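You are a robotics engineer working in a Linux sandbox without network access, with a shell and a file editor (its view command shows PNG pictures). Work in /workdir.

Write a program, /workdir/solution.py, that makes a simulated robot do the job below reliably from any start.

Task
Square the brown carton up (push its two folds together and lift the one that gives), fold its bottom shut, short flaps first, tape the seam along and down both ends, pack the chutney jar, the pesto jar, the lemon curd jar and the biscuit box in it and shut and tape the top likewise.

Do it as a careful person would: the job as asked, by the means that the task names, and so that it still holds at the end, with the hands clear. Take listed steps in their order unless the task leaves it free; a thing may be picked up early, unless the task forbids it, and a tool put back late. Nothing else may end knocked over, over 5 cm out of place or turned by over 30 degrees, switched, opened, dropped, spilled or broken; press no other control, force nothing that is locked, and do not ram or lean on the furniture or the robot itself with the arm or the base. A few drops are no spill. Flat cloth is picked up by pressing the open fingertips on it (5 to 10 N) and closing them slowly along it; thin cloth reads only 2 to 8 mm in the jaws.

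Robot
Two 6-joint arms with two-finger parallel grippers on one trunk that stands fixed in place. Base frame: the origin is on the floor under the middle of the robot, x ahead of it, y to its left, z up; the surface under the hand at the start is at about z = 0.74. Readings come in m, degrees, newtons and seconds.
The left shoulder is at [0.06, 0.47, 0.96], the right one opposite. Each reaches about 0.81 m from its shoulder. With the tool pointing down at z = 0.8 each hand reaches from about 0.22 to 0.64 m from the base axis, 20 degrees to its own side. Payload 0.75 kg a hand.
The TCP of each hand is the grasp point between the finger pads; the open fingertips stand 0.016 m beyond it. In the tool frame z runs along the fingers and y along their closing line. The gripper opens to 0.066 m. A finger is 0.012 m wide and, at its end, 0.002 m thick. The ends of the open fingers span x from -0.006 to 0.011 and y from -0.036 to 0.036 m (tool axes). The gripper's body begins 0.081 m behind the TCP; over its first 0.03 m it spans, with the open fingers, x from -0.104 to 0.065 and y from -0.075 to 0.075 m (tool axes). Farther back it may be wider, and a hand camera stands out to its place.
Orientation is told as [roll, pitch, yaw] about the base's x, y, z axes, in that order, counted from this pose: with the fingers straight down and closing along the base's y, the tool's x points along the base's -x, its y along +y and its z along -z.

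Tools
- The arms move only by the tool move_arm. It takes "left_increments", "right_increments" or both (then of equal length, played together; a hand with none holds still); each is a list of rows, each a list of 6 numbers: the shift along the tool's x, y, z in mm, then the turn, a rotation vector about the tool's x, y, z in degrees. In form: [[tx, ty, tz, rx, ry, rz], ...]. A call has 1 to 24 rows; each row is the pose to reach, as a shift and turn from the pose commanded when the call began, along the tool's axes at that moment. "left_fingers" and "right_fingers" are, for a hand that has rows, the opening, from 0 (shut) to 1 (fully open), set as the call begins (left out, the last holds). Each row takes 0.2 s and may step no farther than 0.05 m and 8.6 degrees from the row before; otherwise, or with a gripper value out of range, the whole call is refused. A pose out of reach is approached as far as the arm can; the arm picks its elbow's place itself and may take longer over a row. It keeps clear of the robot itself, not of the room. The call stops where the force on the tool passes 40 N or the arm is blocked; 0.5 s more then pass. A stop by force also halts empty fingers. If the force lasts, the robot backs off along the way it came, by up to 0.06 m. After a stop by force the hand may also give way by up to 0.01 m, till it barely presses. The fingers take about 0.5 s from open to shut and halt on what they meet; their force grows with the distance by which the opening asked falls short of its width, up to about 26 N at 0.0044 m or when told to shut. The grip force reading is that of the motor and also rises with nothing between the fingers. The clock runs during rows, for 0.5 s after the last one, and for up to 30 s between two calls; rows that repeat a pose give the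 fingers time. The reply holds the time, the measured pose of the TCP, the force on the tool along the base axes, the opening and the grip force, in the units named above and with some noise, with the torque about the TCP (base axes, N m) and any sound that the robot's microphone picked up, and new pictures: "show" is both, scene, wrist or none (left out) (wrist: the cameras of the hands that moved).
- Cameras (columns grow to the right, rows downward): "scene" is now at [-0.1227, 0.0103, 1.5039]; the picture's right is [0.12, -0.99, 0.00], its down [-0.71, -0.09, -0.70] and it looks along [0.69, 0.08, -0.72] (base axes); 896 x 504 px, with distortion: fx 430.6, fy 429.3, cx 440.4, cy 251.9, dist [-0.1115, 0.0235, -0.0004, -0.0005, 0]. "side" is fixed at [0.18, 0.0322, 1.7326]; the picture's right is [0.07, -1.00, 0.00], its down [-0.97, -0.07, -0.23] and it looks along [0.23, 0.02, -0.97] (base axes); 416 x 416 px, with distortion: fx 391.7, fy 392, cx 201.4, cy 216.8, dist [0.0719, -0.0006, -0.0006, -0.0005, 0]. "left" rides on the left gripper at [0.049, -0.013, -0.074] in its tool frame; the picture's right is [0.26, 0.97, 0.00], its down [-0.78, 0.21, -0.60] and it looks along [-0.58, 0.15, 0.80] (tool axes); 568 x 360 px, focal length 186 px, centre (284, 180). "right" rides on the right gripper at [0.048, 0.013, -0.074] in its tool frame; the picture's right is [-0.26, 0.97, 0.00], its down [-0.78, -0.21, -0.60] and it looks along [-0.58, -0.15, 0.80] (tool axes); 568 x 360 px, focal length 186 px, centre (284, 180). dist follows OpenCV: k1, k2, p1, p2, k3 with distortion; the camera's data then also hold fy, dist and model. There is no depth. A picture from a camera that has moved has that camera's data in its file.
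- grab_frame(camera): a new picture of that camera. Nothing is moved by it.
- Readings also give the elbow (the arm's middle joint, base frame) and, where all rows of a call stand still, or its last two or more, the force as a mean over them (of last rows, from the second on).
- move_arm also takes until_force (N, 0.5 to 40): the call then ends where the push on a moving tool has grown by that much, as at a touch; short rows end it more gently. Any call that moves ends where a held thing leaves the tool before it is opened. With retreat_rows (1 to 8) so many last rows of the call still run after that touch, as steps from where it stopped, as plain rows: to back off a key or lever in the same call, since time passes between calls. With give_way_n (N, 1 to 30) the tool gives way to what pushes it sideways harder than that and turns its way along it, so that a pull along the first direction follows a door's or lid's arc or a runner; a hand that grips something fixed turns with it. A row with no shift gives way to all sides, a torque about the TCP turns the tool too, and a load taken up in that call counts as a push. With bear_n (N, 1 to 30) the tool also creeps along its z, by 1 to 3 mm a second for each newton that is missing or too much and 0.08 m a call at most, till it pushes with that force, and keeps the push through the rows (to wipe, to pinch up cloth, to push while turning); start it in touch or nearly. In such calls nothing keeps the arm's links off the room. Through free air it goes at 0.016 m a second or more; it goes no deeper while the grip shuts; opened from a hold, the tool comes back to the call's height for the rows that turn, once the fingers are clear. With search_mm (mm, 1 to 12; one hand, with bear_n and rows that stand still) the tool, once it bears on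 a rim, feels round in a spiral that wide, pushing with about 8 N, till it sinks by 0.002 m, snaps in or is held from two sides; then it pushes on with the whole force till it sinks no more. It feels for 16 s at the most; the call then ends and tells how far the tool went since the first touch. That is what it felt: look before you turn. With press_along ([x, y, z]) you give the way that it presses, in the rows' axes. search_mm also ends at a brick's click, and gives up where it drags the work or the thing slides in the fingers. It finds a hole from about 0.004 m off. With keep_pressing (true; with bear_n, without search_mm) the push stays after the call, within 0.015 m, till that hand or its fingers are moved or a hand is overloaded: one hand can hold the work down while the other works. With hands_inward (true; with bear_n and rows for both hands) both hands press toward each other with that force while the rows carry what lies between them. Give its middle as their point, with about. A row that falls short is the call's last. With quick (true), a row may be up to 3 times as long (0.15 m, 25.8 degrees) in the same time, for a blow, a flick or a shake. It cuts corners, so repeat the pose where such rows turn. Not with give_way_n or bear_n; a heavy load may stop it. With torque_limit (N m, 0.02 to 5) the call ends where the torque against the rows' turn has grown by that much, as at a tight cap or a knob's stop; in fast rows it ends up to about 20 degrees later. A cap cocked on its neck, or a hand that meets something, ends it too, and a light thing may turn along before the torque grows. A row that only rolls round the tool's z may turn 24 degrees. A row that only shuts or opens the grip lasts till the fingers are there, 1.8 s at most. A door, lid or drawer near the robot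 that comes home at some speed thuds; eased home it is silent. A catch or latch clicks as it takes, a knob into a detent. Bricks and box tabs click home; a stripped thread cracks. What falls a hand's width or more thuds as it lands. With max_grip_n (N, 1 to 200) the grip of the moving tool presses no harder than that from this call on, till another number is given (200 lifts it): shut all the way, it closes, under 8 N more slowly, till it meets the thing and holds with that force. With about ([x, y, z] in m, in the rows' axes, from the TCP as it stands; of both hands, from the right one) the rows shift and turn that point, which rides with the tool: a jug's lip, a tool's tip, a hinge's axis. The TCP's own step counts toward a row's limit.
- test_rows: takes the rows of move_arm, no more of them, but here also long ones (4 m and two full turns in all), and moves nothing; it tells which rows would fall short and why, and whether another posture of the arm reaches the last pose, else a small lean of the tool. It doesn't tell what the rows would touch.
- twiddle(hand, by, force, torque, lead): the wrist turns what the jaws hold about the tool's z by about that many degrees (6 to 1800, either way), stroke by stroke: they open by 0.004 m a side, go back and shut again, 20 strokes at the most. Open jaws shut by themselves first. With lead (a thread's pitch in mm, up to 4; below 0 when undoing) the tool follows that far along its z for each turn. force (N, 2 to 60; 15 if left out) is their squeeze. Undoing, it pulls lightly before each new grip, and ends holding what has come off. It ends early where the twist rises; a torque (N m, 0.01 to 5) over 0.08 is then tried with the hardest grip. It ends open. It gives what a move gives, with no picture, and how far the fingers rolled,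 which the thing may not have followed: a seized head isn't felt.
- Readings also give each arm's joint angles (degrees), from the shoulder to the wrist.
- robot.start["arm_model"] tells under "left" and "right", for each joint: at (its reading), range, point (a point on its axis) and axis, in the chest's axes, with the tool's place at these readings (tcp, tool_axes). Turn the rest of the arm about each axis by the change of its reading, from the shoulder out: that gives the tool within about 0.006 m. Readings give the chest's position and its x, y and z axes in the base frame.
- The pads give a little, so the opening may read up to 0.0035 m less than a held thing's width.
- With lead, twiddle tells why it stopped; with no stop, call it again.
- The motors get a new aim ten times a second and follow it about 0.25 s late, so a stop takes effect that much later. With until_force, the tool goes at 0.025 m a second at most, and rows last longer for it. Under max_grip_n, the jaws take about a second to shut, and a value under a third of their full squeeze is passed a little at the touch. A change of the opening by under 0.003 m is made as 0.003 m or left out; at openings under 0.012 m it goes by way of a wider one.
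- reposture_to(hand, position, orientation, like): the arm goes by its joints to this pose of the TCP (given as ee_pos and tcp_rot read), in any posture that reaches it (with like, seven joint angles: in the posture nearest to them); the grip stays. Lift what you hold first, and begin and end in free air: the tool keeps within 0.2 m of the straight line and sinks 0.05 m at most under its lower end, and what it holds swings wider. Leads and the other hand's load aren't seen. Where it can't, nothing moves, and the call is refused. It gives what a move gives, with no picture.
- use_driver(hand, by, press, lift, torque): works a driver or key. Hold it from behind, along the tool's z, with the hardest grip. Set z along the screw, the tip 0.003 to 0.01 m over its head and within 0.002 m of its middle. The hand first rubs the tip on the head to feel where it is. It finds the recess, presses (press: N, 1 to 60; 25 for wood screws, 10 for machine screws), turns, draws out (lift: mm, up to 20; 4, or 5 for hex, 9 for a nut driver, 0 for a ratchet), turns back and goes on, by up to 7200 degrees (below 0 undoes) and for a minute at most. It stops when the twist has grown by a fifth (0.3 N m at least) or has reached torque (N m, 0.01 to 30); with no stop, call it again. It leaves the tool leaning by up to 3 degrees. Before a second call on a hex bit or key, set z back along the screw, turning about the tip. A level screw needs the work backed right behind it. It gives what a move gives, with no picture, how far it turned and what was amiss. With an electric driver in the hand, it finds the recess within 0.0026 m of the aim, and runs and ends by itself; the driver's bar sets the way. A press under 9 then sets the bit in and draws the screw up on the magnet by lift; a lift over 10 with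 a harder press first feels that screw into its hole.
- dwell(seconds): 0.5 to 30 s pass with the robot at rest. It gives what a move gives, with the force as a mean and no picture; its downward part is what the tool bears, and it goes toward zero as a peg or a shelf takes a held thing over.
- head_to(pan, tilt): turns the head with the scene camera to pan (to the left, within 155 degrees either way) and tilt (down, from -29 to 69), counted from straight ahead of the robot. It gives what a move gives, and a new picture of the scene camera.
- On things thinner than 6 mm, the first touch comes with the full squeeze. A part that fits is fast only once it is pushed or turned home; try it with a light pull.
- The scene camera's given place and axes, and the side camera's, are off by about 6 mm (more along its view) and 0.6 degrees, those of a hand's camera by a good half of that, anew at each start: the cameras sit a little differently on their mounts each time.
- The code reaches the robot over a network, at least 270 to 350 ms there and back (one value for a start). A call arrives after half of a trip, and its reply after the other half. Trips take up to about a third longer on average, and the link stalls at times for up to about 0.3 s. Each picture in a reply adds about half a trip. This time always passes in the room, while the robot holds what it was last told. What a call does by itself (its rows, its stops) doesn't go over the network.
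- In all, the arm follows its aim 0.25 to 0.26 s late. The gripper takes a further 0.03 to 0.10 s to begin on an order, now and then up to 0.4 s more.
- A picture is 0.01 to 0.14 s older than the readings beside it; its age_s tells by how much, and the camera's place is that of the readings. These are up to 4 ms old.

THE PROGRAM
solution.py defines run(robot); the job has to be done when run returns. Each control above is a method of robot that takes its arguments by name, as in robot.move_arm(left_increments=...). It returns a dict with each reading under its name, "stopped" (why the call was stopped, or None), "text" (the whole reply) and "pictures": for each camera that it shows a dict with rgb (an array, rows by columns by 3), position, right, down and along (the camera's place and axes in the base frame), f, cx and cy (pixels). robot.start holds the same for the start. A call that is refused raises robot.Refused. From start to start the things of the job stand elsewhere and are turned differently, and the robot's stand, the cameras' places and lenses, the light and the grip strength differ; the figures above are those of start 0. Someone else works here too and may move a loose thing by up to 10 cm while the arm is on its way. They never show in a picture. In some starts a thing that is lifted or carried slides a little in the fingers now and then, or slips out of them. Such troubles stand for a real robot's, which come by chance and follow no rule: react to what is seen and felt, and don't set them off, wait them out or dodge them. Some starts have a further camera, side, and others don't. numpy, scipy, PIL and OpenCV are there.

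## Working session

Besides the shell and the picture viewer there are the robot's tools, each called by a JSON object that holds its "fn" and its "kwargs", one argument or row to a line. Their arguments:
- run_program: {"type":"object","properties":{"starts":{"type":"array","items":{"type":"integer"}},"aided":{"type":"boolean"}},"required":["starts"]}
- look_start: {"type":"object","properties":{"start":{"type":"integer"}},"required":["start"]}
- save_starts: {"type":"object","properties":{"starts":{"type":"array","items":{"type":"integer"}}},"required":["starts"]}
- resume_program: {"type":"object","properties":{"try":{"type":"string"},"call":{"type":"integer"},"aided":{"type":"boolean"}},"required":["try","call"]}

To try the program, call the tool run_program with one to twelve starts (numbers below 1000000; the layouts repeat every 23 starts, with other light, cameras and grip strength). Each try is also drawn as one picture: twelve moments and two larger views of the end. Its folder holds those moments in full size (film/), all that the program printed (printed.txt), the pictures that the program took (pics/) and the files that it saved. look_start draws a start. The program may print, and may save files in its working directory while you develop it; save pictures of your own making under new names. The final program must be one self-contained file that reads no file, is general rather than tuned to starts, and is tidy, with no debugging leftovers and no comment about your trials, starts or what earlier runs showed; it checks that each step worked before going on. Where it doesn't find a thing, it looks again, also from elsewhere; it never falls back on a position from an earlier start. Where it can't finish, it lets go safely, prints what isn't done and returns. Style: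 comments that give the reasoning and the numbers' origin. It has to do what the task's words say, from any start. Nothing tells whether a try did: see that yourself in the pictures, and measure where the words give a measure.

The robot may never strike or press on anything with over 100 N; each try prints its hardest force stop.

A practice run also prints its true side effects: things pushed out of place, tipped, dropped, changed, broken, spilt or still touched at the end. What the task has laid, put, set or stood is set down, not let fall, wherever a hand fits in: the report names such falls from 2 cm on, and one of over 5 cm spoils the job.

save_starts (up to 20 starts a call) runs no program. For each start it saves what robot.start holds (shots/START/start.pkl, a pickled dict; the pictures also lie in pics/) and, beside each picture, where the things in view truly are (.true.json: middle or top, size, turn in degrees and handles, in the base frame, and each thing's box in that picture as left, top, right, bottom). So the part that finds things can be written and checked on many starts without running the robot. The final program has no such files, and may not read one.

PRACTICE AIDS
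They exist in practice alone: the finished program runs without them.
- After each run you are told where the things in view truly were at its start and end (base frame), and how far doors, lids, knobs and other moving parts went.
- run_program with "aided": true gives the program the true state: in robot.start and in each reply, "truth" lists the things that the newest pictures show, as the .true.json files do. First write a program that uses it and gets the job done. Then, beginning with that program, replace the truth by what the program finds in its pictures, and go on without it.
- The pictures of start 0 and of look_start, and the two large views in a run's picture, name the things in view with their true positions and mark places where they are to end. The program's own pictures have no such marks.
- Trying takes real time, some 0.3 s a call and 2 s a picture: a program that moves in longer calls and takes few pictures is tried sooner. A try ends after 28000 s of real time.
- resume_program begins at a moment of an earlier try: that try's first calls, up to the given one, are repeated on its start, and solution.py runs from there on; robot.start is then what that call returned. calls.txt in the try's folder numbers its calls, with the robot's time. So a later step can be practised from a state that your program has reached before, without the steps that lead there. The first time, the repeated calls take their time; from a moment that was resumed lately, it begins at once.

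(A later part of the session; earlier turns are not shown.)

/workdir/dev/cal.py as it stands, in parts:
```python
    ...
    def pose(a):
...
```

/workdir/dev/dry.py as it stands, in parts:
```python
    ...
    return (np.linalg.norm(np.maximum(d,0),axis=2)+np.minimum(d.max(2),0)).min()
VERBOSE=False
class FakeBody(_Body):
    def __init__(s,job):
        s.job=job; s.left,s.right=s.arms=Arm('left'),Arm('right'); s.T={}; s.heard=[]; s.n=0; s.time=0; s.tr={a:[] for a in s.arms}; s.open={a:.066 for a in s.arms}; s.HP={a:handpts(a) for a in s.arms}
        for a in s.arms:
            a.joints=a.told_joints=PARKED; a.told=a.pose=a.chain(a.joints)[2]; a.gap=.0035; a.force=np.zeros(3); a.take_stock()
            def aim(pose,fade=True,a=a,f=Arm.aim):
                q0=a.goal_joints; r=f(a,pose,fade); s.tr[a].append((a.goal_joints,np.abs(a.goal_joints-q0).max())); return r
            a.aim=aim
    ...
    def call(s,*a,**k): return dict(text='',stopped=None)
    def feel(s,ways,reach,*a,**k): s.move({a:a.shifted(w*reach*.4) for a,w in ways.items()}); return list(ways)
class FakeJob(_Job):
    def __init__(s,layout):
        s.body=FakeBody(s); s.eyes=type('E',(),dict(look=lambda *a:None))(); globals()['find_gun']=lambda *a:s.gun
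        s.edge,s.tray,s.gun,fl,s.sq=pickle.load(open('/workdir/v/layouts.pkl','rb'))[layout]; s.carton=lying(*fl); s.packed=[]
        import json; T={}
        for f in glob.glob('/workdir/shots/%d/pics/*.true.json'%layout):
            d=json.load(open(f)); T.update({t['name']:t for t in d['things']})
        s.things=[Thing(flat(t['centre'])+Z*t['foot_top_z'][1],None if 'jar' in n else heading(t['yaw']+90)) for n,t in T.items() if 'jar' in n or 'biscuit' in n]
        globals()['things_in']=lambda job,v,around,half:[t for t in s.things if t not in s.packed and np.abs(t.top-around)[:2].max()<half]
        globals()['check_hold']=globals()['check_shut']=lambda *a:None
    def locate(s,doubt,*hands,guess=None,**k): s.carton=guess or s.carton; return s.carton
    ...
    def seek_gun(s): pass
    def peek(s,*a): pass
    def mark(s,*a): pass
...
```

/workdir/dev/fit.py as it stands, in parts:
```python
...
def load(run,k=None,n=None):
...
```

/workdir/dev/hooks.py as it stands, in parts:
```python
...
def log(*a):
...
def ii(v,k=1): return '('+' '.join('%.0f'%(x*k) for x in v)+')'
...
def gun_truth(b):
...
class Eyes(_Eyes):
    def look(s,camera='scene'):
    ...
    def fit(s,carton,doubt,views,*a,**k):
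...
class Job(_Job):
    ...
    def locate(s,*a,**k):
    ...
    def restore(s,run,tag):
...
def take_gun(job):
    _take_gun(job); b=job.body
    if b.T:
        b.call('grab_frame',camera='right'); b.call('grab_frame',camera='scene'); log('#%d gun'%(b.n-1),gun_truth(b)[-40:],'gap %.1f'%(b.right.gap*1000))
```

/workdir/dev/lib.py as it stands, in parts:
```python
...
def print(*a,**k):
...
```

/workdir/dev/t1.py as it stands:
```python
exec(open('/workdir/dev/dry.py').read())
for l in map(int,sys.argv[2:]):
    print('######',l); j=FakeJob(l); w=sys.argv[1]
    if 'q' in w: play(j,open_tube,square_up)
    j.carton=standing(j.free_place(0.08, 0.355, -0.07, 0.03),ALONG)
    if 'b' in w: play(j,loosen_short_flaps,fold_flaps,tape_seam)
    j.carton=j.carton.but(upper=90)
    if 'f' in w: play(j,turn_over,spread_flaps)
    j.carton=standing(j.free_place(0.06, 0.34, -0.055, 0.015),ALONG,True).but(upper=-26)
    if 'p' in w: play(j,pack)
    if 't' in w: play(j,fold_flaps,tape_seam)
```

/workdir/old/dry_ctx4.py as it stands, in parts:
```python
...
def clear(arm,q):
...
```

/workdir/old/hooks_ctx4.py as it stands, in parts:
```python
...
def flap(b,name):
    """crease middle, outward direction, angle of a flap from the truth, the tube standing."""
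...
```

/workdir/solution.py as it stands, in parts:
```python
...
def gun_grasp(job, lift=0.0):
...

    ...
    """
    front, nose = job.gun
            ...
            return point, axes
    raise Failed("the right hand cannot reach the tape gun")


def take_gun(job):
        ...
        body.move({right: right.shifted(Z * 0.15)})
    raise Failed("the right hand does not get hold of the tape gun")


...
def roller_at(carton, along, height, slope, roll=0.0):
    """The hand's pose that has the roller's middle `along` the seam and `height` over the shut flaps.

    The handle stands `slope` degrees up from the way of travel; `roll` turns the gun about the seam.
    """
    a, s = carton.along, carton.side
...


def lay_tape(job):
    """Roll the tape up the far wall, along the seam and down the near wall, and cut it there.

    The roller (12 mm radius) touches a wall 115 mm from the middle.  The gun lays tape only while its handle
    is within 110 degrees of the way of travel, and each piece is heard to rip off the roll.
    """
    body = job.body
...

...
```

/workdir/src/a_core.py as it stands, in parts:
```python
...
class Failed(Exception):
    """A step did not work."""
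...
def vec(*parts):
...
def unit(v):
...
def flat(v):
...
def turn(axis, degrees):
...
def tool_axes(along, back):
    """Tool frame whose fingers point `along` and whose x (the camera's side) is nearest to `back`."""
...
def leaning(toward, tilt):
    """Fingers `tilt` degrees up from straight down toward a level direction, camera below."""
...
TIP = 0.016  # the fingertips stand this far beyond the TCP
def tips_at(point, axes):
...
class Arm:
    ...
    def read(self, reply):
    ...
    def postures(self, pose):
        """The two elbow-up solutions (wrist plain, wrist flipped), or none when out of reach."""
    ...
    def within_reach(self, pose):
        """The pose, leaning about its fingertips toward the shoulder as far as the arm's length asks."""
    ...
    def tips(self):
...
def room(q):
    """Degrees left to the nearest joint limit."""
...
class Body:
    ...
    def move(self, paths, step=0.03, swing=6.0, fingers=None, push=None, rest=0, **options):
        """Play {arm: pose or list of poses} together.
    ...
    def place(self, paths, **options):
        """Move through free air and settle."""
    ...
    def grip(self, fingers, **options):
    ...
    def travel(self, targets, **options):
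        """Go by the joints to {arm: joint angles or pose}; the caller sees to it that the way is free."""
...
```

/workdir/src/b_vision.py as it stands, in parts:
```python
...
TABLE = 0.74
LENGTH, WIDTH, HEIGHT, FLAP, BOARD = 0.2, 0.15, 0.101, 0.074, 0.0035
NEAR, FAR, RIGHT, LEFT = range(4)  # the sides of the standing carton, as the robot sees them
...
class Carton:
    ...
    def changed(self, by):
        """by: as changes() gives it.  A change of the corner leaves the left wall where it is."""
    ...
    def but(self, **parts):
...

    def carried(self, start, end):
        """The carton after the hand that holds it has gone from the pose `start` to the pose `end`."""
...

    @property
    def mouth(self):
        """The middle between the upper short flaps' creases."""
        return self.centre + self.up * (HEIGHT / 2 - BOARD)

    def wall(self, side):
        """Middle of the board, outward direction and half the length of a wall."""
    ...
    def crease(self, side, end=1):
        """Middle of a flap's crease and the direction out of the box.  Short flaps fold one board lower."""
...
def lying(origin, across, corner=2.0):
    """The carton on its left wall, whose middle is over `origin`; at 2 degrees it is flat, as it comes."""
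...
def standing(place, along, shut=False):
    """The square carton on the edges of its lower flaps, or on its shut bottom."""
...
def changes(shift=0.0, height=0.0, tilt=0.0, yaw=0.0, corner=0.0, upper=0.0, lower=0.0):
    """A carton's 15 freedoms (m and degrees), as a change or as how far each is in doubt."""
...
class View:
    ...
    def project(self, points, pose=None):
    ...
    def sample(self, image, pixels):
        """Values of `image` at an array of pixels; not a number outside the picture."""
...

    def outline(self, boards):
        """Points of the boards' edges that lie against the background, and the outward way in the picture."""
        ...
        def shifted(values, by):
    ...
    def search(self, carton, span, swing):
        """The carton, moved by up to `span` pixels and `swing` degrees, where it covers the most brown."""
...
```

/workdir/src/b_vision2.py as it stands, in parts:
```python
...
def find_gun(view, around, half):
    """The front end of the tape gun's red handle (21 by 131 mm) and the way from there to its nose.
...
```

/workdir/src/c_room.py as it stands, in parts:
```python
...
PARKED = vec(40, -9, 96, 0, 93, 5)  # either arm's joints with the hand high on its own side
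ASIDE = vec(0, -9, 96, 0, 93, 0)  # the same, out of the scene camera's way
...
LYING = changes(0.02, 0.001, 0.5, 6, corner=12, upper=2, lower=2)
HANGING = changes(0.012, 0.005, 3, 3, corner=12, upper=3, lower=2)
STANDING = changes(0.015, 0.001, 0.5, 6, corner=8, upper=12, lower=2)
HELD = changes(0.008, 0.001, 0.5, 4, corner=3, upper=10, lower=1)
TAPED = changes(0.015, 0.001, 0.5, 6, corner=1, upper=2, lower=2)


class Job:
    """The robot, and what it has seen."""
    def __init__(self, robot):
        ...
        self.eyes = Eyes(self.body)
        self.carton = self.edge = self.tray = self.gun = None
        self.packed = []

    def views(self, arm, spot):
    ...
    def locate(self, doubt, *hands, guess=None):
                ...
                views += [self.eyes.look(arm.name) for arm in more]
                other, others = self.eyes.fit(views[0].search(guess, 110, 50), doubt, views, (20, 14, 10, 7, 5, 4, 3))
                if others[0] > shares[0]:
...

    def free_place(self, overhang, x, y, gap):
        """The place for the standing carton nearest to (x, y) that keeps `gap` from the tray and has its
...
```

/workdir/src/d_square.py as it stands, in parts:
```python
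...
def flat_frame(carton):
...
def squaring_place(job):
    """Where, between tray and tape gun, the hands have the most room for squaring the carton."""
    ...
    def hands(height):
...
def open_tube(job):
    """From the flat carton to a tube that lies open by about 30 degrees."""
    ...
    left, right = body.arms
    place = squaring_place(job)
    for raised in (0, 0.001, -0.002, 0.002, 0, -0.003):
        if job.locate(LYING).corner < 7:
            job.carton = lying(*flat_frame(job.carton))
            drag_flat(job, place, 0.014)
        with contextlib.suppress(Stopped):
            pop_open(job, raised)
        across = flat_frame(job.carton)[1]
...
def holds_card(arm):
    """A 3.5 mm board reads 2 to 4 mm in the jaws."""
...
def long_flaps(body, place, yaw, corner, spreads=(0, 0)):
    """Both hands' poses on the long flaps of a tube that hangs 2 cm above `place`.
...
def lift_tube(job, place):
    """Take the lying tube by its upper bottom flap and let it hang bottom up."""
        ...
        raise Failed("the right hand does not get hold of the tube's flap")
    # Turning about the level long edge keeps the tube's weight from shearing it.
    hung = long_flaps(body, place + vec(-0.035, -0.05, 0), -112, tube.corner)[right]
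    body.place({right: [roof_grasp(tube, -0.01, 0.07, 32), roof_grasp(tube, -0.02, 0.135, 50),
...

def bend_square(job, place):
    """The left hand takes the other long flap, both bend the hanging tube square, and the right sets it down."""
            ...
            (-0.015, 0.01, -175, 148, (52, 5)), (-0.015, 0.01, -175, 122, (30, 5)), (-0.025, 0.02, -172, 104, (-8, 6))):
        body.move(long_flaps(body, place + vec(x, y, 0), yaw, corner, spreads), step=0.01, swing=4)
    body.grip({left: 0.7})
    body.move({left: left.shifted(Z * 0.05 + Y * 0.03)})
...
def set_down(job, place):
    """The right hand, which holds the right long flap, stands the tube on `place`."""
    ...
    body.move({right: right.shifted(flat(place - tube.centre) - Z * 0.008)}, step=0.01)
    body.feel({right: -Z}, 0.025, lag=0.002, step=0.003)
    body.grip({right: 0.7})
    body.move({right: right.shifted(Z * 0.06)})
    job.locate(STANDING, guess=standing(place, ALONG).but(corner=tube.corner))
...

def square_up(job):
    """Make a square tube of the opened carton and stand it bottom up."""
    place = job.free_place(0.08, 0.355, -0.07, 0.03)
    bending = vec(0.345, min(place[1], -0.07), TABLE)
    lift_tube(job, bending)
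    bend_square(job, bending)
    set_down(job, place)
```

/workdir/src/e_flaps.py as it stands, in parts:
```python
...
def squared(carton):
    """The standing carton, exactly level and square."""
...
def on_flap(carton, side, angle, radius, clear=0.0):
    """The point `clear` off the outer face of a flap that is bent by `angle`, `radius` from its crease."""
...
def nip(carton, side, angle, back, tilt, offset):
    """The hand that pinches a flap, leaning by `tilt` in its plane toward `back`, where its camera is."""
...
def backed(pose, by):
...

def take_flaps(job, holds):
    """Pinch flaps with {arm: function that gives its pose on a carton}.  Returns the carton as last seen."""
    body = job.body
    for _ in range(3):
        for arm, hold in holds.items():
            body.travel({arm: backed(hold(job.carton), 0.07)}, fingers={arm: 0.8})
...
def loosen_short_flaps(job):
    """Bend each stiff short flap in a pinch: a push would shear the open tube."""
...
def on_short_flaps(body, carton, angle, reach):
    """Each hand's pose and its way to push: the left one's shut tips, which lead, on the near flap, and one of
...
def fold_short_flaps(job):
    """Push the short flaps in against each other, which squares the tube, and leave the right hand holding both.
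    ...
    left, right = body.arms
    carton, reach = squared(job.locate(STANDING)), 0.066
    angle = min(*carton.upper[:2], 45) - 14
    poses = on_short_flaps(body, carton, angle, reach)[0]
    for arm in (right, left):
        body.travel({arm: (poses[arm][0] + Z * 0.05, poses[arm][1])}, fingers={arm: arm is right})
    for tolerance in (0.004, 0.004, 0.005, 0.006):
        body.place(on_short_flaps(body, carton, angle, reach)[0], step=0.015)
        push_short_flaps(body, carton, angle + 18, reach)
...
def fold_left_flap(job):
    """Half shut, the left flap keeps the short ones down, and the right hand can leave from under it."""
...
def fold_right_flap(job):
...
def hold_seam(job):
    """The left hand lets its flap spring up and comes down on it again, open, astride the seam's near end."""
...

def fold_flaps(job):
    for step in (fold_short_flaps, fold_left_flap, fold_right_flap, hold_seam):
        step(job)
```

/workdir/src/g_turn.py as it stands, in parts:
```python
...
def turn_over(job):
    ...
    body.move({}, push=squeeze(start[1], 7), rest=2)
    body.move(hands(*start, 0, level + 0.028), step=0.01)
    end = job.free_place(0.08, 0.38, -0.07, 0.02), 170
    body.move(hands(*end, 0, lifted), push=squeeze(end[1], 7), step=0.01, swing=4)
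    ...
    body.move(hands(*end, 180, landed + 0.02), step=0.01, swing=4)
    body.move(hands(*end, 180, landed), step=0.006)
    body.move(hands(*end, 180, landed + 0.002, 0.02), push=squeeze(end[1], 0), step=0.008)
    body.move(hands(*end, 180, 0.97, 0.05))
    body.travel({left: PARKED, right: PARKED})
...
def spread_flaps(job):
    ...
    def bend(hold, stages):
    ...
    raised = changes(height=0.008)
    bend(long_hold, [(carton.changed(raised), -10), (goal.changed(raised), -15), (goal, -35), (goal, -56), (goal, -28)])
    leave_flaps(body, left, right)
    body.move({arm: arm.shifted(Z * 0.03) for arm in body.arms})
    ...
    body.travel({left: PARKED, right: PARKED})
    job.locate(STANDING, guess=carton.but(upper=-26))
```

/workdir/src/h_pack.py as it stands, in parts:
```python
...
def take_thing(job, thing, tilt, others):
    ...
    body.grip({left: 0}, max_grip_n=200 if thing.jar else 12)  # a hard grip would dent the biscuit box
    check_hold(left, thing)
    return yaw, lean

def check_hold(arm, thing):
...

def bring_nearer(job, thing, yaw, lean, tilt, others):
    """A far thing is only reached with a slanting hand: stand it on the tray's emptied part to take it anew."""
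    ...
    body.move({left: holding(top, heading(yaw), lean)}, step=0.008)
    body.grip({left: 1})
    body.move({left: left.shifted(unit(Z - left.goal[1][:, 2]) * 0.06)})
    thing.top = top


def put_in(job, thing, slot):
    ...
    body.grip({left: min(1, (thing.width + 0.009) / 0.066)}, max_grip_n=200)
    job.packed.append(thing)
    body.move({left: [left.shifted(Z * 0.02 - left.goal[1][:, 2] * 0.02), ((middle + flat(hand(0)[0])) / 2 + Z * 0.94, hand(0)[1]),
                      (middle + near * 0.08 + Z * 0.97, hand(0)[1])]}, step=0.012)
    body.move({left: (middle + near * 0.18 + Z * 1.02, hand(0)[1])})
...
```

View /workdir/v/m.png

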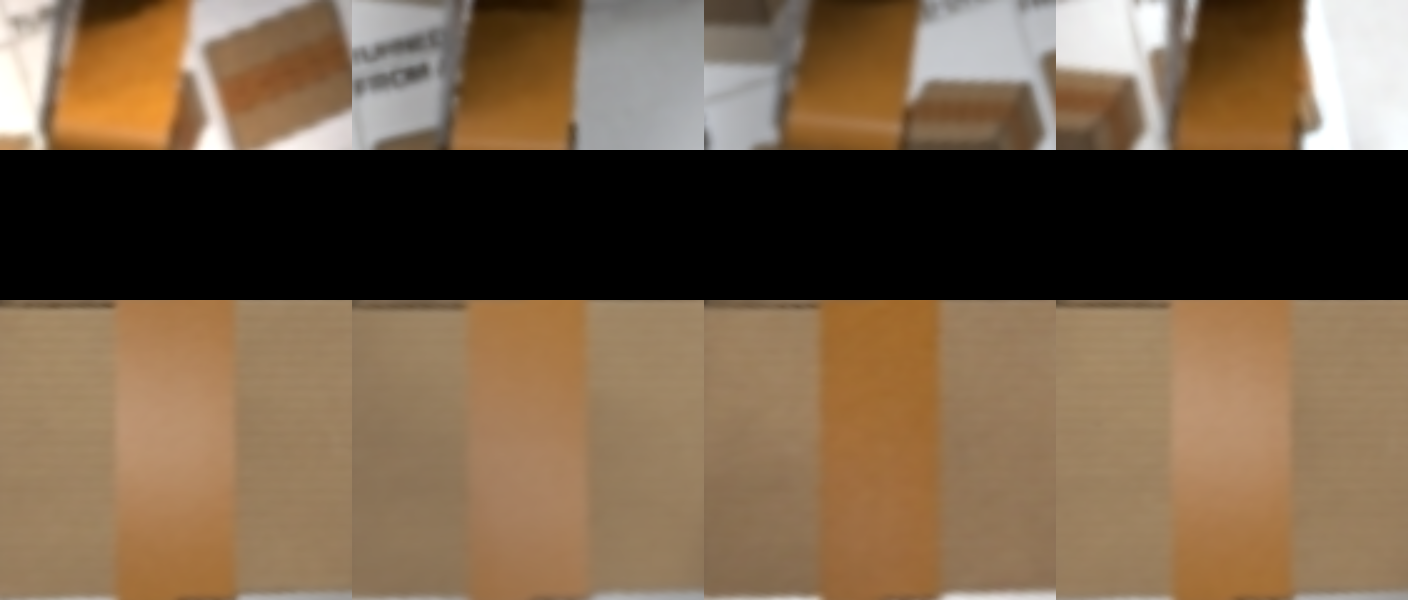

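```bash
cd /workdir && cat > src/f_tape.py <<'E'


# ----------------------------------------------------------------------------
# Taping.  Lifted by the front of its handle, the gun swings nose down between the pads till the handle's tail
# rests against the gripper, after 46 to 54 degrees.  That is its seat.
# ----------------------------------------------------------------------------
SEAT = 49.0


def seated(seat):
    """The held gun in the tool's frame: its axes (nose, left, the roller's axle) and the middle of its roller."""
    axes = turn(Y, -seat) @ np.diag([1.0, -1.0, -1.0])
    return axes, axes @ vec(0.202, -0.033, 0.011)


def holds_gun(arm):
    return 0.018 < arm.gap < 0.027


def gun_grasp(arm, gun, lift=0.0):
    """The hand on the lying gun's handle, or on the way up from it, on which the roller stays put.

    The hand leans a little to keep the wrist bent, and turns off the handle's line where the wrist's range ends.
    """
    front, nose = gun
    point = flat(front) - nose * 0.03
    for skew in sorted(range(-14, 15), key=abs):
        way = turn(Z, skew) @ nose
        axes = tool_axes(leaning(way, 8)[:, 2], way)
        low, high = (arm.postures(arm.within_reach((point + Z * (TABLE + z), axes)))[0] for z in (0.026, 0.25))
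        if min(room(low - arm.offsets), room(high - arm.offsets)) > 3.5 and low[5] * high[5] > 0:
            return point + nose * np.interp(lift, (0.03, 0.12), (0, 0.04)) + Z * (TABLE + 0.026 + lift), axes
    raise Failed("the right hand cannot reach the tape gun")


def take_gun(job):
    body, right = job.body, job.body.right
    for _ in range(4):
        body.travel({right: ASIDE}, fingers={right: 1})
        job.seek_gun()
        body.travel({right: (gun_grasp(right, job.gun)[0] + Z * 0.17, gun_grasp(right, job.gun)[1])})
        found = find_gun(job.eyes.look("right"), job.gun[0], 0.2)
        if found is None or np.linalg.norm(flat(found[0] - job.gun[0])) > 0.025:
            continue
        job.gun = found
        point, axes = gun_grasp(right, found)
        body.travel({right: (point + Z * 0.05, axes)})
        body.place({right: (point, axes)}, step=0.012)
        body.grip({right: 0}, max_grip_n=11)  # in a hard grip it would not swing
        if holds_gun(right):
            job.gun_home = job.gun_home or found
            right.load = 2.0, seated(SEAT)[1] / 2
            with contextlib.suppress(Stopped):
                body.move({right: [gun_grasp(right, found, lift) for lift in (0.06, 0.12, 0.22)]}, step=0.012, rest=3)
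            body.grip({right: 0}, max_grip_n=200)
            if holds_gun(right):
                right.nose = seated(SEAT)[1]
                return
        right.load = 0.0, Z
        body.grip({right: 1}, max_grip_n=200)
        body.move({right: (flat(right.goal[0]) + Z * 0.95, right.goal[1])})
    raise Failed("the right hand does not get hold of the tape gun")


def return_gun(job):
    body, right = job.body, job.body.right
    body.travel({right: gun_grasp(right, job.gun_home, 0.22)})
    right.nose, right.load = Z * TIP, (0.0, Z)
    body.move({right: [gun_grasp(right, job.gun_home, lift) for lift in (0.12, 0.06, 0.002)]}, step=0.01)
    body.grip({right: 1})
    job.gun, job.gun_home = job.gun_home, None
    body.move({right: right.shifted(Z * 0.15)})
    body.travel({right: PARKED})


def roller_at(carton, seat, along, height, slope, roll=0.0):
    """The hand's pose that has the roller's middle `along` the seam and `height` over the shut flaps.

    The handle stands `slope` degrees up from the way of travel; `roll` turns the gun about the seam.
    """
    a, s = carton.along, carton.side
    gun, roller = seated(seat)
    nose = -turn(s, -slope) @ a
    axes = turn(a, roll) @ np.column_stack([nose, np.cross(s, nose), s]) @ gun.T
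    return carton.lid + a * along + Z * height - axes @ roller, axes


def find_seat(job, carton):
    """Hold the gun over the seam's far end and see where its tape is: a degree of swing moves it by 3.5 mm.

    The tape is a band 48 mm wide, with a log ratio of red to blue of 1.3 where card has 0.7.
    """
    body, right = job.body, job.body.right
    gun, roller = seated(SEAT)
    point, axes = roller_at(carton, SEAT, -0.17, 0.06, 105)
    body.travel({right: (point + carton.side * 0.05, axes)})
    body.place({right: (point, axes)})
    nose, left, axle = (right.pose[1] @ gun).T
    colours = job.eyes.look().strip(right.pose[0] + right.pose[1] @ roller - left * 0.012, -nose, axle, 0.03)
    tint = np.clip(np.median(colours[..., 0] - colours[..., 2], 0), 0.4, 1.3)
    band = np.correlate(tint, np.repeat((-1 / 16, 0, 1 / 45, 0, -1 / 16), (8, 4, 45, 4, 8)), "valid")
    if band.max() < 0.45 or band.argmax() in (0, len(band) - 1):
        raise Failed("the tape gun does not sit in the hand as it should")
    return SEAT - (band.argmax() - len(band) // 2) / 3.5


def lay_tape(job):
    """Roll the tape up the far wall, along the seam and down the near wall, and cut it there.

    The roller (12 mm radius) touches a wall 115 mm from the middle.  The gun lays tape only while its handle
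    is within 110 degrees of the way of travel, and every 20 mm of it are heard to rip off the roll.
    """
    body = job.body
    left, right = body.arms
    carton = squared(job.locate(HELD))
    a, s = carton.along, carton.side
    seat = find_seat(job, carton)
    right.nose = seated(seat)[1]

    def roll(*stages, push=None, step=0.005, **options):
        body.move({right: [roller_at(carton, seat, *stage) for stage in stages]}, step=step, swing=3,
                  push=None if push is None else {right: push}, **options)

    for along in (-0.145, -0.128):
        body.place({right: roller_at(carton, seat, along, -0.043, 105)})
    body.heard.clear()
    roll((-0.104, -0.043, 105), push=a * 5, rest=2)
    roll((-0.104, 0.022, 105))
    roll((-0.09, 0.022, 100), push=0 * Z)  # pressed down any sooner, the roller catches on the edge
    roll((-0.09, 0.008, 100), push=-Z * 4)
    roll((-0.005, 0.008, 100))
    if body.heard.count("rip") < 3:
        raise Failed("the tape does not take")

    # Half taped, the flaps stay shut: the left hand leaves the seam and holds the carton by its left edge.
    body.move({left: [left.shifted(Z * 0.03 + a * 0.01), left.shifted(Z * 0.05 + a * 0.05 - s * 0.08),
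                      left.shifted(Z * 0.05 + a * 0.05 - s * 0.16)]}, push={left: 0 * Z}, step=0.015)
    point, axes = tips_at(on_flap(carton, LEFT, 90, 0.019, 0.002) - a * 0.04, leaning(s, 50))
    body.travel({left: (point + Z * 0.04 - s * 0.05, axes)})
    body.place({left: (point + Z * 0.02, axes)})
    body.move({left: (point, axes)}, push={left: -Z * 8}, step=0.006)

    roll((0.03, 0.008, 85), (0.06, 0.008, 65), (0.095, 0.008, 47))
    roll((0.13, 0.010, 33), push=-Z)
    roll((0.135, 0.0, 13, 8), push=0 * Z)
    # The pressed roller hangs a centimetre and more below its goal.  On the low, upright carton the gripper
    # would meet the robot's platform from a depth of 30 mm on.
    deepest = 0.024 if carton.lower.any() else 0.04
    for depth in np.arange(0.002, 0.04, 0.005):
        roll((0.111, -depth, 13, 8), push=-a * 5)
        if (carton.lid - right.pose[0] - right.pose[1] @ right.nose)[2] > deepest - 0.003:
            break
    roll((0.113, -depth - 0.008, 21, 8), (0.115, -depth - 0.008, 55))  # the blade meets the tape at about 48 degrees
    roll((0.145, -depth, 52), (0.145, 0.06, 60), push=0 * Z, step=0.01)
    body.move({right: right.shifted(s * 0.15 + Z * 0.05)})
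    body.move({left: [left.shifted(Z * 0.03), left.shifted(Z * 0.1 - s * 0.08)]}, push={left: 0 * Z}, step=0.012)
    body.travel({left: PARKED})


def taped(view, start, along, across, length):
    """Whether tape lies on every 20 mm of a line: 8 to 18 mm from it, the colour is not that of 30 to 42 mm."""
    colours = view.strip(start, along, across, length)
    cells = colours.reshape(-1, 20, *colours.shape[1:])[:, 6:14].mean(1)
    aside = abs(np.arange(cells.shape[1]) - cells.shape[1] // 2)
    change = cells[:, (aside >= 8) & (aside <= 18)].mean(1) - cells[:, (aside >= 30) & (aside <= 42)].mean(1)
    return np.linalg.norm(change, axis=1).min() > 0.07


def check_tape(job):
    """See that the tape runs along the whole seam and 40 mm down either end.  The far one takes the hand's camera."""
    body, right = job.body, job.body.right
    carton = squared(job.locate(TAPED))
    a, s = carton.along, carton.side
    near, far = (carton.lid + a * (LENGTH / 2 + BOARD) * sign for sign in (1, -1))
    scene = job.eyes.look()
    back = unit(s * 0.5 - a)
    body.travel({right: tips_at(far + back * 0.11 + Z * 0.05, leaning(-back, -15))}, fingers={right: 1})
    hand = job.eyes.look("right")
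    body.travel({right: PARKED})
    if not (taped(scene, far + a * BOARD, a, s, LENGTH) and taped(scene, near, -Z, s, 0.04) and taped(hand, far, -Z, s, 0.04)):
        raise Failed("the tape does not cover the seam and both ends")


def tape_seam(job):
    for step in (take_gun, lay_tape, return_gun, check_tape):
        step(job)
E
python3 - <<'E'
import re
s=open('/workdir/src/b_vision.py').read()
s=s.replace('''    def wall(self, side):''','''    @property
    def lid(self):
        """The middle of the shut upper flaps' outer face."""
        return self.centre + self.up * (HEIGHT + BOARD) / 2

    def wall(self, side):''')
s=s.replace('''    def outline(self, boards):''','''    def strip(self, start, along, across, length):
        """Logarithms of the colours on a flat strip 140 mm wide, at 1 mm a pixel."""
        rows, columns = np.mgrid[0:round(length * 1000), -70:71][..., None] / 1000
        points = start + rows * along + columns * across
        return np.log(np.nan_to_num(self.sample(self.rgb, self.project(points.reshape(-1, 3)).reshape(len(rows), -1, 2))) + 6)

    def outline(self, boards):''')
open('/workdir/src/b_vision.py','w').write(s)
s=open('/workdir/src/c_room.py').read()
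s=s.replace("self.carton = self.edge = self.tray = self.gun = None","self.carton = self.edge = self.tray = self.gun = None\n        self.gun_home = None  # where the tape gun lay, till it is put back")
open('/workdir/src/c_room.py','w').write(s)
E
sed -i 's/deepest = 0.024 if carton.lower.any() else 0.04/deepest = 0.024 if carton.lower.min() > 45 else 0.04/' src/f_tape.py
cat >> dev/hooks.py <<'E'
GUN_AXES,ROLLER=seated(SEAT)
_find_seat=find_seat
def find_seat(job,carton):
    b=job.body; g=''
    try: r=_find_seat(job,carton)
    except Failed: log('#%d seat?'%b.n,gun_truth(b) if b.T else ''); raise
    log('#%d seat %.1f dz %.0f'%(b.n,r,(SEAT-r)*3.5),gun_truth(b)[-40:] if b.T else '')
    global GUN_AXES,ROLLER
    GUN_AXES,ROLLER=seated(r); return r
def taped(view,start,along,across,length,f=taped):
    c=view.strip(start,along,across,length); c=c.reshape(-1,20,141,3)[:,6:14].mean(1); a=abs(np.arange(141)-70)
    log('  tape #%d'%view.n,ii(np.linalg.norm(c[:,(a>=8)&(a<=18)].mean(1)-c[:,(a>=30)&(a<=42)].mean(1),axis=1),100)); return f(view,start,along,across,length)
E
sed -i 's/^    _take_gun(job); b=job.body$/    global GUN_AXES,ROLLER\n    GUN_AXES,ROLLER=seated(SEAT); _take_gun(job); b=job.body/' dev/hooks.py
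sed -i "s/s.carton=lying(\*fl); s.packed=\[\]/s.carton=lying(*fl); s.packed=[]; s.gun_home=None/; s/globals()\['check_hold'\]=/globals()['taped']=lambda *a:True; globals()['find_seat']=lambda job,c:(job.body.travel({job.body.right:roller_at(c,SEAT,-.17,.06,105)}),SEATED)[1]; globals()['check_hold']=/; s/s.heard=\[\]; s.n=0/s.heard=type('H',(),dict(clear=lambda *a:0,count=lambda *a:9))(); s.n=0/; s/^VERBOSE=False/VERBOSE=False; SEATED=float(os.environ.get('SEAT',49))/" dev/dry.py
python3 dev/t1.py bt 0 10 2>&1 | grep -vE 'short|left_flap|right_flap' | head -60
```

```text
###### 0
== fold_flaps done t 124
== tape_seam done t 271
== fold_flaps done t 375
== tape_seam done t 519
###### 10
== fold_flaps done t 124
take_gun:41 r  -14   28   75   -1   70 -171 (559 -595 920) room 4 q5 70 step 6 rad 0.32 
take_gun:47 r  -14   36   84   -2   52 -170 (559 -595 800) room 4 q5 52 step 4 rad 0.48 
take_gun:48 r  -14   42   85   -2   45 -170 (559 -595 750) room 5 q5 45 step 1 rad 0.48 
take_gun:54 r  -14   36   51   -1   85 -171 (598 -605 970) room 4 q5 47 step 3 rad 0.49 
return_gun:67 r  -14   36   51   -1   85 -171 (598 -605 970) room 4 q5 84 step 5 rad 0.24 
return_gun:69 r  -14   42   85   -2   46 -170 (559 -595 752) room 4 q5 46 step 2 rad 0.48 
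return_gun:72 r  -14   28   77   -1   67 -171 (559 -595 902) room 4 q5 49 step 5 rad 0.48 
== tape_seam done t 271
== fold_flaps done t 374
take_gun:41 r  -14   28   75   -1   70 -171 (559 -595 920) room 4 q5 70 step 6 rad 0.32 
take_gun:47 r  -14   36   84   -2   52 -170 (559 -595 800) room 4 q5 52 step 4 rad 0.48 
take_gun:48 r  -14   42   85   -2   45 -170 (559 -595 750) room 5 q5 45 step 1 rad 0.48 
take_gun:54 r  -14   36   51   -1   85 -171 (598 -605 970) room 4 q5 47 step 3 rad 0.49 
return_gun:67 r  -14   36   51   -1   85 -171 (598 -605 970) room 4 q5 76 step 6 rad 0.26 
return_gun:69 r  -14   42   85   -2   46 -170 (559 -595 752) room 4 q5 46 step 2 rad 0.48 
return_gun:72 r  -14   28   77   -1   67 -171 (559 -595 902) room 4 q5 49 step 5 rad 0.48 
== tape_seam done t 518
```

```bash
cd /workdir && cat > dev/mv.py <<'E'
"""which things moved between marks"""
import pickle,glob,sys,numpy as np
for d in sorted(sum([glob.glob('/workdir/runs/%s*/hist.pkl'%r) for r in sys.argv[1:]],[])):
    h=pickle.load(open(d,'rb')); last={}; o=[]
    for tag,b in h.items():
        T=pickle.loads(b)['T']
        for n,t in T.items():
            if 'carton' in n or 'centre' not in t: continue
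            c=np.array(t['centre'])
            if n in last and np.linalg.norm(c-last[n])>.012 and not (('jar' in n or 'biscuit' in n) and (tag in("fold_short_flaps'",'end') or tag.startswith(('pack','seal')))) and not('gun' in n and tag.startswith(('lay','return'))): o.append('%s before %s by %s'%(n,tag,np.round((c-last[n])*1000).astype(int)))
            if not('gun' in n and tag.startswith(('lay','return'))): last[n]=c
    print(d.split('/')[3],len(h),o)
E
python3 dev/mv.py 099 100 101 102; python3 - <<'E'
import pickle
T=pickle.loads(list(pickle.load(open('/workdir/runs/102_start0/hist.pkl','rb')).values())[-1])['T']
print([n for n in T if 'flap' not in n and 'wall' not in n])
E
```

```text
099_start0 4 []
099_start11 1 []
099_start16 1 []
099_start21 4 []
099_start22 1 []
099_start5 2 []
100_start0 12 []
100_start11 1 []
100_start16 1 []
100_start21 3 []
100_start3 2 []
100_start5 1 []
101_start0 14 []
101_start10 5 []
101_start11 12 []
101_start16 12 []
101_start22 10 []
101_start5 7 []
102_start0 14 []
102_start10 11 []
102_start22 14 []
102_start3 5 []
102_start5 5 []
102_start7 14 []
['brown carton', 'chutney jar', 'brown carton inside', 'pesto jar', 'lemon curd jar', 'biscuit box', 'pantry tray', 'yellow napkin', 'red tape gun', 'leaflet']
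```

```bash
cd /workdir && python3 - <<'E'
def sub(f,a,b):
    s=open('src/'+f).read(); assert s.count(a)==1,(f,a,s.count(a)); open('src/'+f,'w').write(s.replace(a,b))
sub('c_room.py','''        self.packed = []
''','''        self.aloft = ()  # the arms that hold the carton off the table
        self.carried = None  # the thing to pack that is in the left hand
        self.packed = []
''')
sub('c_room.py','''    def free_place(''','''    def relocate(self, *options):
        """After a mishap: of several (guess, doubt) as to how the carton is now, take what fits the picture best."""
        view = self.eyes.look()
        carton, shares = max((self.eyes.fit(start, doubt, [view], WIDE) for guess, doubt in options
                              for start in (guess, view.search(guess, 110, 50))), key=lambda fit: fit[1][0])
        if shares[0] < 0.6:
            raise Failed("the carton does not look as it should")
        self.carton = carton
        return carton

    def free_place(''')
sub('c_room.py','doubt, views, (20, 14, 10, 7, 5, 4, 3))','doubt, views, WIDE)')
sub('c_room.py','''TAPED = changes(0.015, 0.001, 0.5, 6, corner=1, upper=2, lower=2)
''','''TAPED = changes(0.015, 0.001, 0.5, 6, corner=1, upper=2, lower=2)
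WIDE = 20, 14, 10, 7, 5, 4, 3  # how many pixels off an edge is sought, round by round, after a rough guess
''')
# squaring
sub('d_square.py','''    place = squaring_place(job)
    for raised in (0, 0.001, -0.002, 0.002, 0, -0.003):
        if job.locate(LYING).corner < 7:
''','''    place = squaring_place(job)
    for raised in (0, 0.001, -0.002, 0.002, 0, -0.003):
        if job.locate(LYING).corner > 23:
            return
        if job.carton.corner < 7:
            body.travel({right: PARKED})
''')
sub('d_square.py','''        body.travel({left: PARKED})
        if job.locate(LYING).corner > 23:
            return
        body.travel({right: PARKED})
    raise Failed("the carton does not pop open")''','''        body.travel({left: PARKED})
    raise Failed("the carton does not pop open")''')
sub('d_square.py','''    # Turning about the level long edge keeps the tube's weight from shearing it.
''','''    job.aloft = right,
    # Turning about the level long edge keeps the tube's weight from shearing it.
''')
sub('d_square.py','''    body.feel({right: -Z}, 0.025, lag=0.002, step=0.003)
''','''    body.feel({right: -Z}, 0.025, lag=0.002, step=0.003)
    job.aloft = ()
''')
s=open('src/d_square.py').read(); s=s[:s.index('def square_up')]+'''def square_up(job):
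    """Make a square tube of the carton and stand it bottom up."""
    place = job.free_place(0.08, 0.355, -0.07, 0.03)
    bending = vec(0.345, min(place[1], -0.07), TABLE)
    if job.carton.up[2] < 0.5:
        open_tube(job)
        lift_tube(job, bending)
    else:
        lift_standing_tube(job, bending)
    bend_square(job, bending)
    set_down(job, place)
    if abs(job.carton.corner - 90) > 15:
        raise Failed("the tube does not stay square")
'''
s=s.replace('''def bend_square(job''','''def lift_standing_tube(job, place):
    """Take a tube that already stands, but askew, by its right flap."""
    body, right = job.body, job.body.right
    tube = take_flaps(job, {right: lambda carton: nip(carton, RIGHT, carton.upper[RIGHT], carton.along, 0, 0.02)})
    job.aloft, start = (right,), right.pose
    hung = long_flaps(body, place + vec(-0.02, -0.02, 0), np.interp(tube.corner, (30, 90), (-115, -155)), tube.corner)[right]
    body.place({right: [right.shifted(Z * 0.02), hung]}, step=0.012, swing=4)
    job.locate(HANGING, guess=tube.carried(start, right.pose))


def bend_square(job''')
s=s.replace('''        body.move(long_flaps(body, place + vec(x, y, 0), yaw, corner, spreads), step=0.01, swing=4)
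''','''        if corner > min(job.carton.corner, 89):
            body.move(long_flaps(body, place + vec(x, y, 0), yaw, corner, spreads), step=0.01, swing=4)
''')
open('src/d_square.py','w').write(s)
# flaps
sub('e_flaps.py','''    carton, reach = squared(job.locate(STANDING)), 0.066
    angle = min(*carton.upper[:2], 45) - 14
    poses = on_short_flaps(body, carton, angle, reach)[0]
    for arm in (right, left):
        body.travel({arm: (poses[arm][0] + Z * 0.05, poses[arm][1])}, fingers={arm: arm is right})
''','''    carton, reach = squared(job.locate(STANDING)), 0.066
    angle = min(*carton.upper[:2], 45) - 14
    poses = on_short_flaps(body, carton, angle, reach)[0]
    for arm in (right, left):
        body.travel({arm: (poses[arm][0] + Z * 0.05, poses[arm][1])}, fingers={arm: arm is right})
    check_unmoved(job, STANDING)
''')
sub('e_flaps.py','''def take_flaps(job''','''def check_unmoved(job, doubt):
    """With the hands poised over it, see that nobody has moved the carton while they were on their way."""
    before = job.carton
    if np.linalg.norm(job.locate(doubt).crease(NEAR)[0] - before.crease(NEAR)[0]) > 0.008:
        raise Failed("the carton has been moved")


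def take_flaps(job''')
s=open('src/e_flaps.py').read(); s=s[:s.index('def fold_flaps')]+'''def fold_flaps(job):
    """Shut the upper end.  Long flaps that have been folded before keep the short ones down by themselves."""
    if job.locate(STANDING).upper[2:].max() < 30:
        if job.carton.lower.min() < 45:
            loosen_short_flaps(job)
        fold_short_flaps(job)
    fold_left_flap(job)
    fold_right_flap(job)
    hold_seam(job)
'''
open('src/e_flaps.py','w').write(s)
s=open('src/f_tape.py').read(); s=s[:s.index('def tape_seam')]+'''def seal(job):
    """Fold the upper end shut and tape it."""
    if job.carton.lower.min() < 45 and abs(job.carton.corner - 90) > 15:
        square_up(job)
    for step in (fold_flaps, take_gun, lay_tape, return_gun, check_tape):
        step(job)
'''
open('src/f_tape.py','w').write(s)
# turning
sub('g_turn.py','''    for _ in range(3):
        start = job.locate(TAPED)''','''    if job.carton.lower.min() > 45:
        return
    for _ in range(3):
        start = job.locate(TAPED)''')
sub('g_turn.py','''    body.move(hands(*start, 0, level + 0.028), step=0.01)
''','''    job.aloft = body.arms
    body.move(hands(*start, 0, level + 0.028), step=0.01)
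''')
sub('g_turn.py','''    body.move(hands(*end, 180, landed), step=0.006)
''','''    body.move(hands(*end, 180, landed), step=0.006)
    job.aloft = ()
''')
sub('g_turn.py','''    bend(long_hold, [(carton.changed(raised), -10), (goal.changed(raised), -15), (goal, -35), (goal, -56), (goal, -28)])
''','''    job.aloft = body.arms
    bend(long_hold, [(carton.changed(raised), -10), (goal.changed(raised), -15), (goal, -35), (goal, -56), (goal, -28)])
    job.aloft = ()
''')
sub('g_turn.py','''    job.locate(STANDING, guess=carton.but(upper=-26))
''','''    if job.locate(STANDING, guess=carton.but(upper=-26)).upper.max() > -15:
        raise Failed("the top flaps do not stay spread")
''')
# packing
sub('h_pack.py','''    check_hold(left, thing)
    return yaw, lean''','''    job.carried = thing, left.goal
    check_hold(left, thing)
    return yaw, lean''')
sub('h_pack.py','''    body.grip({left: 1})
    body.move({left: left.shifted(unit(Z - left.goal[1][:, 2]) * 0.06)})
    thing.top = top
''','''    stand(job)
    thing.top = top
''')
sub('h_pack.py','''def bring_nearer(''','''def stand(job):
    """Let go of the thing that the left hand has stood on the tray."""
    body, left = job.body, job.body.left
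    body.grip({left: 1}, max_grip_n=200)
    job.carried = None
    body.move({left: left.shifted(unit(Z - left.goal[1][:, 2]) * 0.06)})


def put_back(job):
    """Bring the carried thing back to where it was taken, if it is still in the hand."""
    body, left = job.body, job.body.left
    thing, (point, axes) = job.carried
    if left.gap > thing.width / 2:
        if np.linalg.norm(left.goal[0] - point) > 0.02:
            body.move({left: [(flat(left.goal[0]) + Z * 1.0, left.goal[1]), (flat(point) + Z * 1.0, axes)]}, step=0.015)
            body.place({left: (point + Z * 0.03, axes)}, step=0.015)
            body.feel({left: -Z}, 0.04, lag=0.003)
    stand(job)


def bring_nearer(''')
sub('h_pack.py','''    job.packed.append(thing)
''','''    job.packed.append(thing)
    job.carried = None
''')
E
cat > src/z_run.py <<'E'


# ----------------------------------------------------------------------------
# The job.
# ----------------------------------------------------------------------------
def let_go(job):
    """Set down whatever is held, and bring the hands clear."""
    body = job.body
    left, right = body.arms
    if job.aloft:
        arms, job.aloft = job.aloft, ()
        body.feel(dict.fromkeys(arms, -Z), 0.12, lag=0.005)
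    if job.carried:
        put_back(job)
    gun = job.gun_home and holds_gun(right)
    if gun:
        body.move({right: [right.shifted(Z * 0.08), right.shifted(Z * 0.1 + job.carton.side * 0.15)]},
                  push={right: 0 * Z}, step=0.012)
    else:
        right.nose, right.load = Z * TIP, (0.0, Z)
    free = [left] if gun else body.arms
    body.move({}, fingers={arm: 0.5 if holds_card(arm) else min(arm.gap / 0.066, 1) for arm in free},
              push=dict.fromkeys(free, 0 * Z), rest=3)
    low = [arm for arm in free if arm.tips[2] < 1.0]
    if low:
        body.move({arm: [backed(arm.goal, 0.03), (flat(backed(arm.goal, 0.05)[0]) + Z * 1.02, arm.goal[1])] for arm in low},
                  step=0.015)
    for arm in free:
        body.travel({arm: PARKED})
    if gun:
        return_gun(job)


def look_again(job, stage):
    """Find out what a mishap has made of the carton."""
    carton = job.carton
    if stage is square_up:
        upright = standing(carton.centre, unit(flat(carton.along)))
        job.relocate(*((lying(*flat_frame(carton), corner), LYING) for corner in (2, 28)),
                     *((upright.but(corner=corner), STANDING) for corner in (30, 60, 85)))
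    elif stage is turn_over:
        job.relocate((carton, TAPED), (standing(carton.centre, carton.along, shut=True), STANDING))
    elif stage is not get_ready:
        sprung = np.minimum(carton.upper, 50), (50, 50, 0, 0), (80, 80, 40, 0), (80, 80, 45, 45), 90, -22
        job.relocate(*((carton.but(upper=upper), STANDING) for upper in (carton.upper, *sprung)))


STAGES = ((get_ready, "finding the things"), (square_up, "squaring the carton up"),
          (seal, "shutting and taping the bottom"), (turn_over, "turning the carton upright"),
          (spread_flaps, "spreading the top flaps"), (pack, "packing"), (seal, "shutting and taping the top"))
TRIES = 4


def see_through(job, stage, name):
    """Do a stage, beginning it anew after a mishap.  Tells whether it is done."""
    mishaps = Failed, job.body.robot.Refused
    for attempt in range(TRIES):
        try:
            if attempt:
                look_again(job, stage)
            stage(job)
            return True
        except mishaps as mishap:
            print(f"While {name}: {mishap}.")
        for _ in range(TRIES):
            with contextlib.suppress(*mishaps):
                let_go(job)
                break
    return False


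def run(robot):
    job = Job(robot)
    for index, (stage, name) in enumerate(STAGES):
        if not see_through(job, stage, name):
            print("Not done: " + ", ".join(name for _, name in STAGES[index:]) + ".")
            return
    print("The carton is packed, shut and taped.")
E
cat > dev/x.py <<'E'
WATCH=()
def marked(name):
    f=globals()[name]
    def g(job,*a):
        job.mark(name+"'"*sum(t.rstrip("'")==name for t in job.hist)); return f(job,*a)
    g.__name__=name; globals()[name]=g; return f,g
_m=dict(marked(n) for n in 'get_ready square_up lift_tube fold_flaps fold_short_flaps fold_left_flap take_gun lay_tape check_tape turn_over spread_flaps pack let_go'.split())
STAGES=tuple((_m.get(s,s),n) for s,n in STAGES)
def print(*a):
    e=sys.exc_info()[1]
    log('**',JOB.body.n,*a,*(['%s:%d'%(f.name,f.lineno) for f in traceback.extract_tb(e.__traceback__)[1:] if f.name!='g'] if e else [])); builtins.print(*a)
def run(robot,resume=None):
    """resume=(run, mark, index of the stage, steps to finish that stage with)"""
    global JOB; JOB=job=Job(robot); first=0
    try:
        if resume:
            job.restore(*resume[:2]); first=resume[2]
            if len(resume)>3:
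                try:
                    for s in resume[3]: s(job)
                    first+=1
                except Failed as e: print(e); let_go(job); look_again(job,STAGES[first][0])
        for stage,name in STAGES[first:LAST]:
            if not see_through(job,stage,name): print('NOT DONE',name); break
        else: print('ALL DONE')
    except Exception as e: print('CRASH',repr(e))
    job.mark('end'); job.peek('end')
    if QUIET: job.body.call('head_to',pan=150,tilt=-25)
LAST=None; QUIET=True
E
sed -i 's/play(j,open_tube,square_up)/play(j,square_up)/; s/play(j,loosen_short_flaps,fold_flaps,tape_seam)/play(j,seal)/; s/play(j,fold_flaps,tape_seam)/play(j,seal)/' dev/t1.py
sed -i "s/s.gun_home=None;*/s.gun_home=s.carried=None/" dev/dry.py
python3 dev/t1.py qbfpt 0 2>&1 | grep -E '==|FAIL|Error|Trace'; ./mk.sh dev/x.py
```

```text
== square_up done t 127
== seal done t 399
== turn_over done t 446
== spread_flaps done t 499
== pack done t 682
== seal done t 930
```

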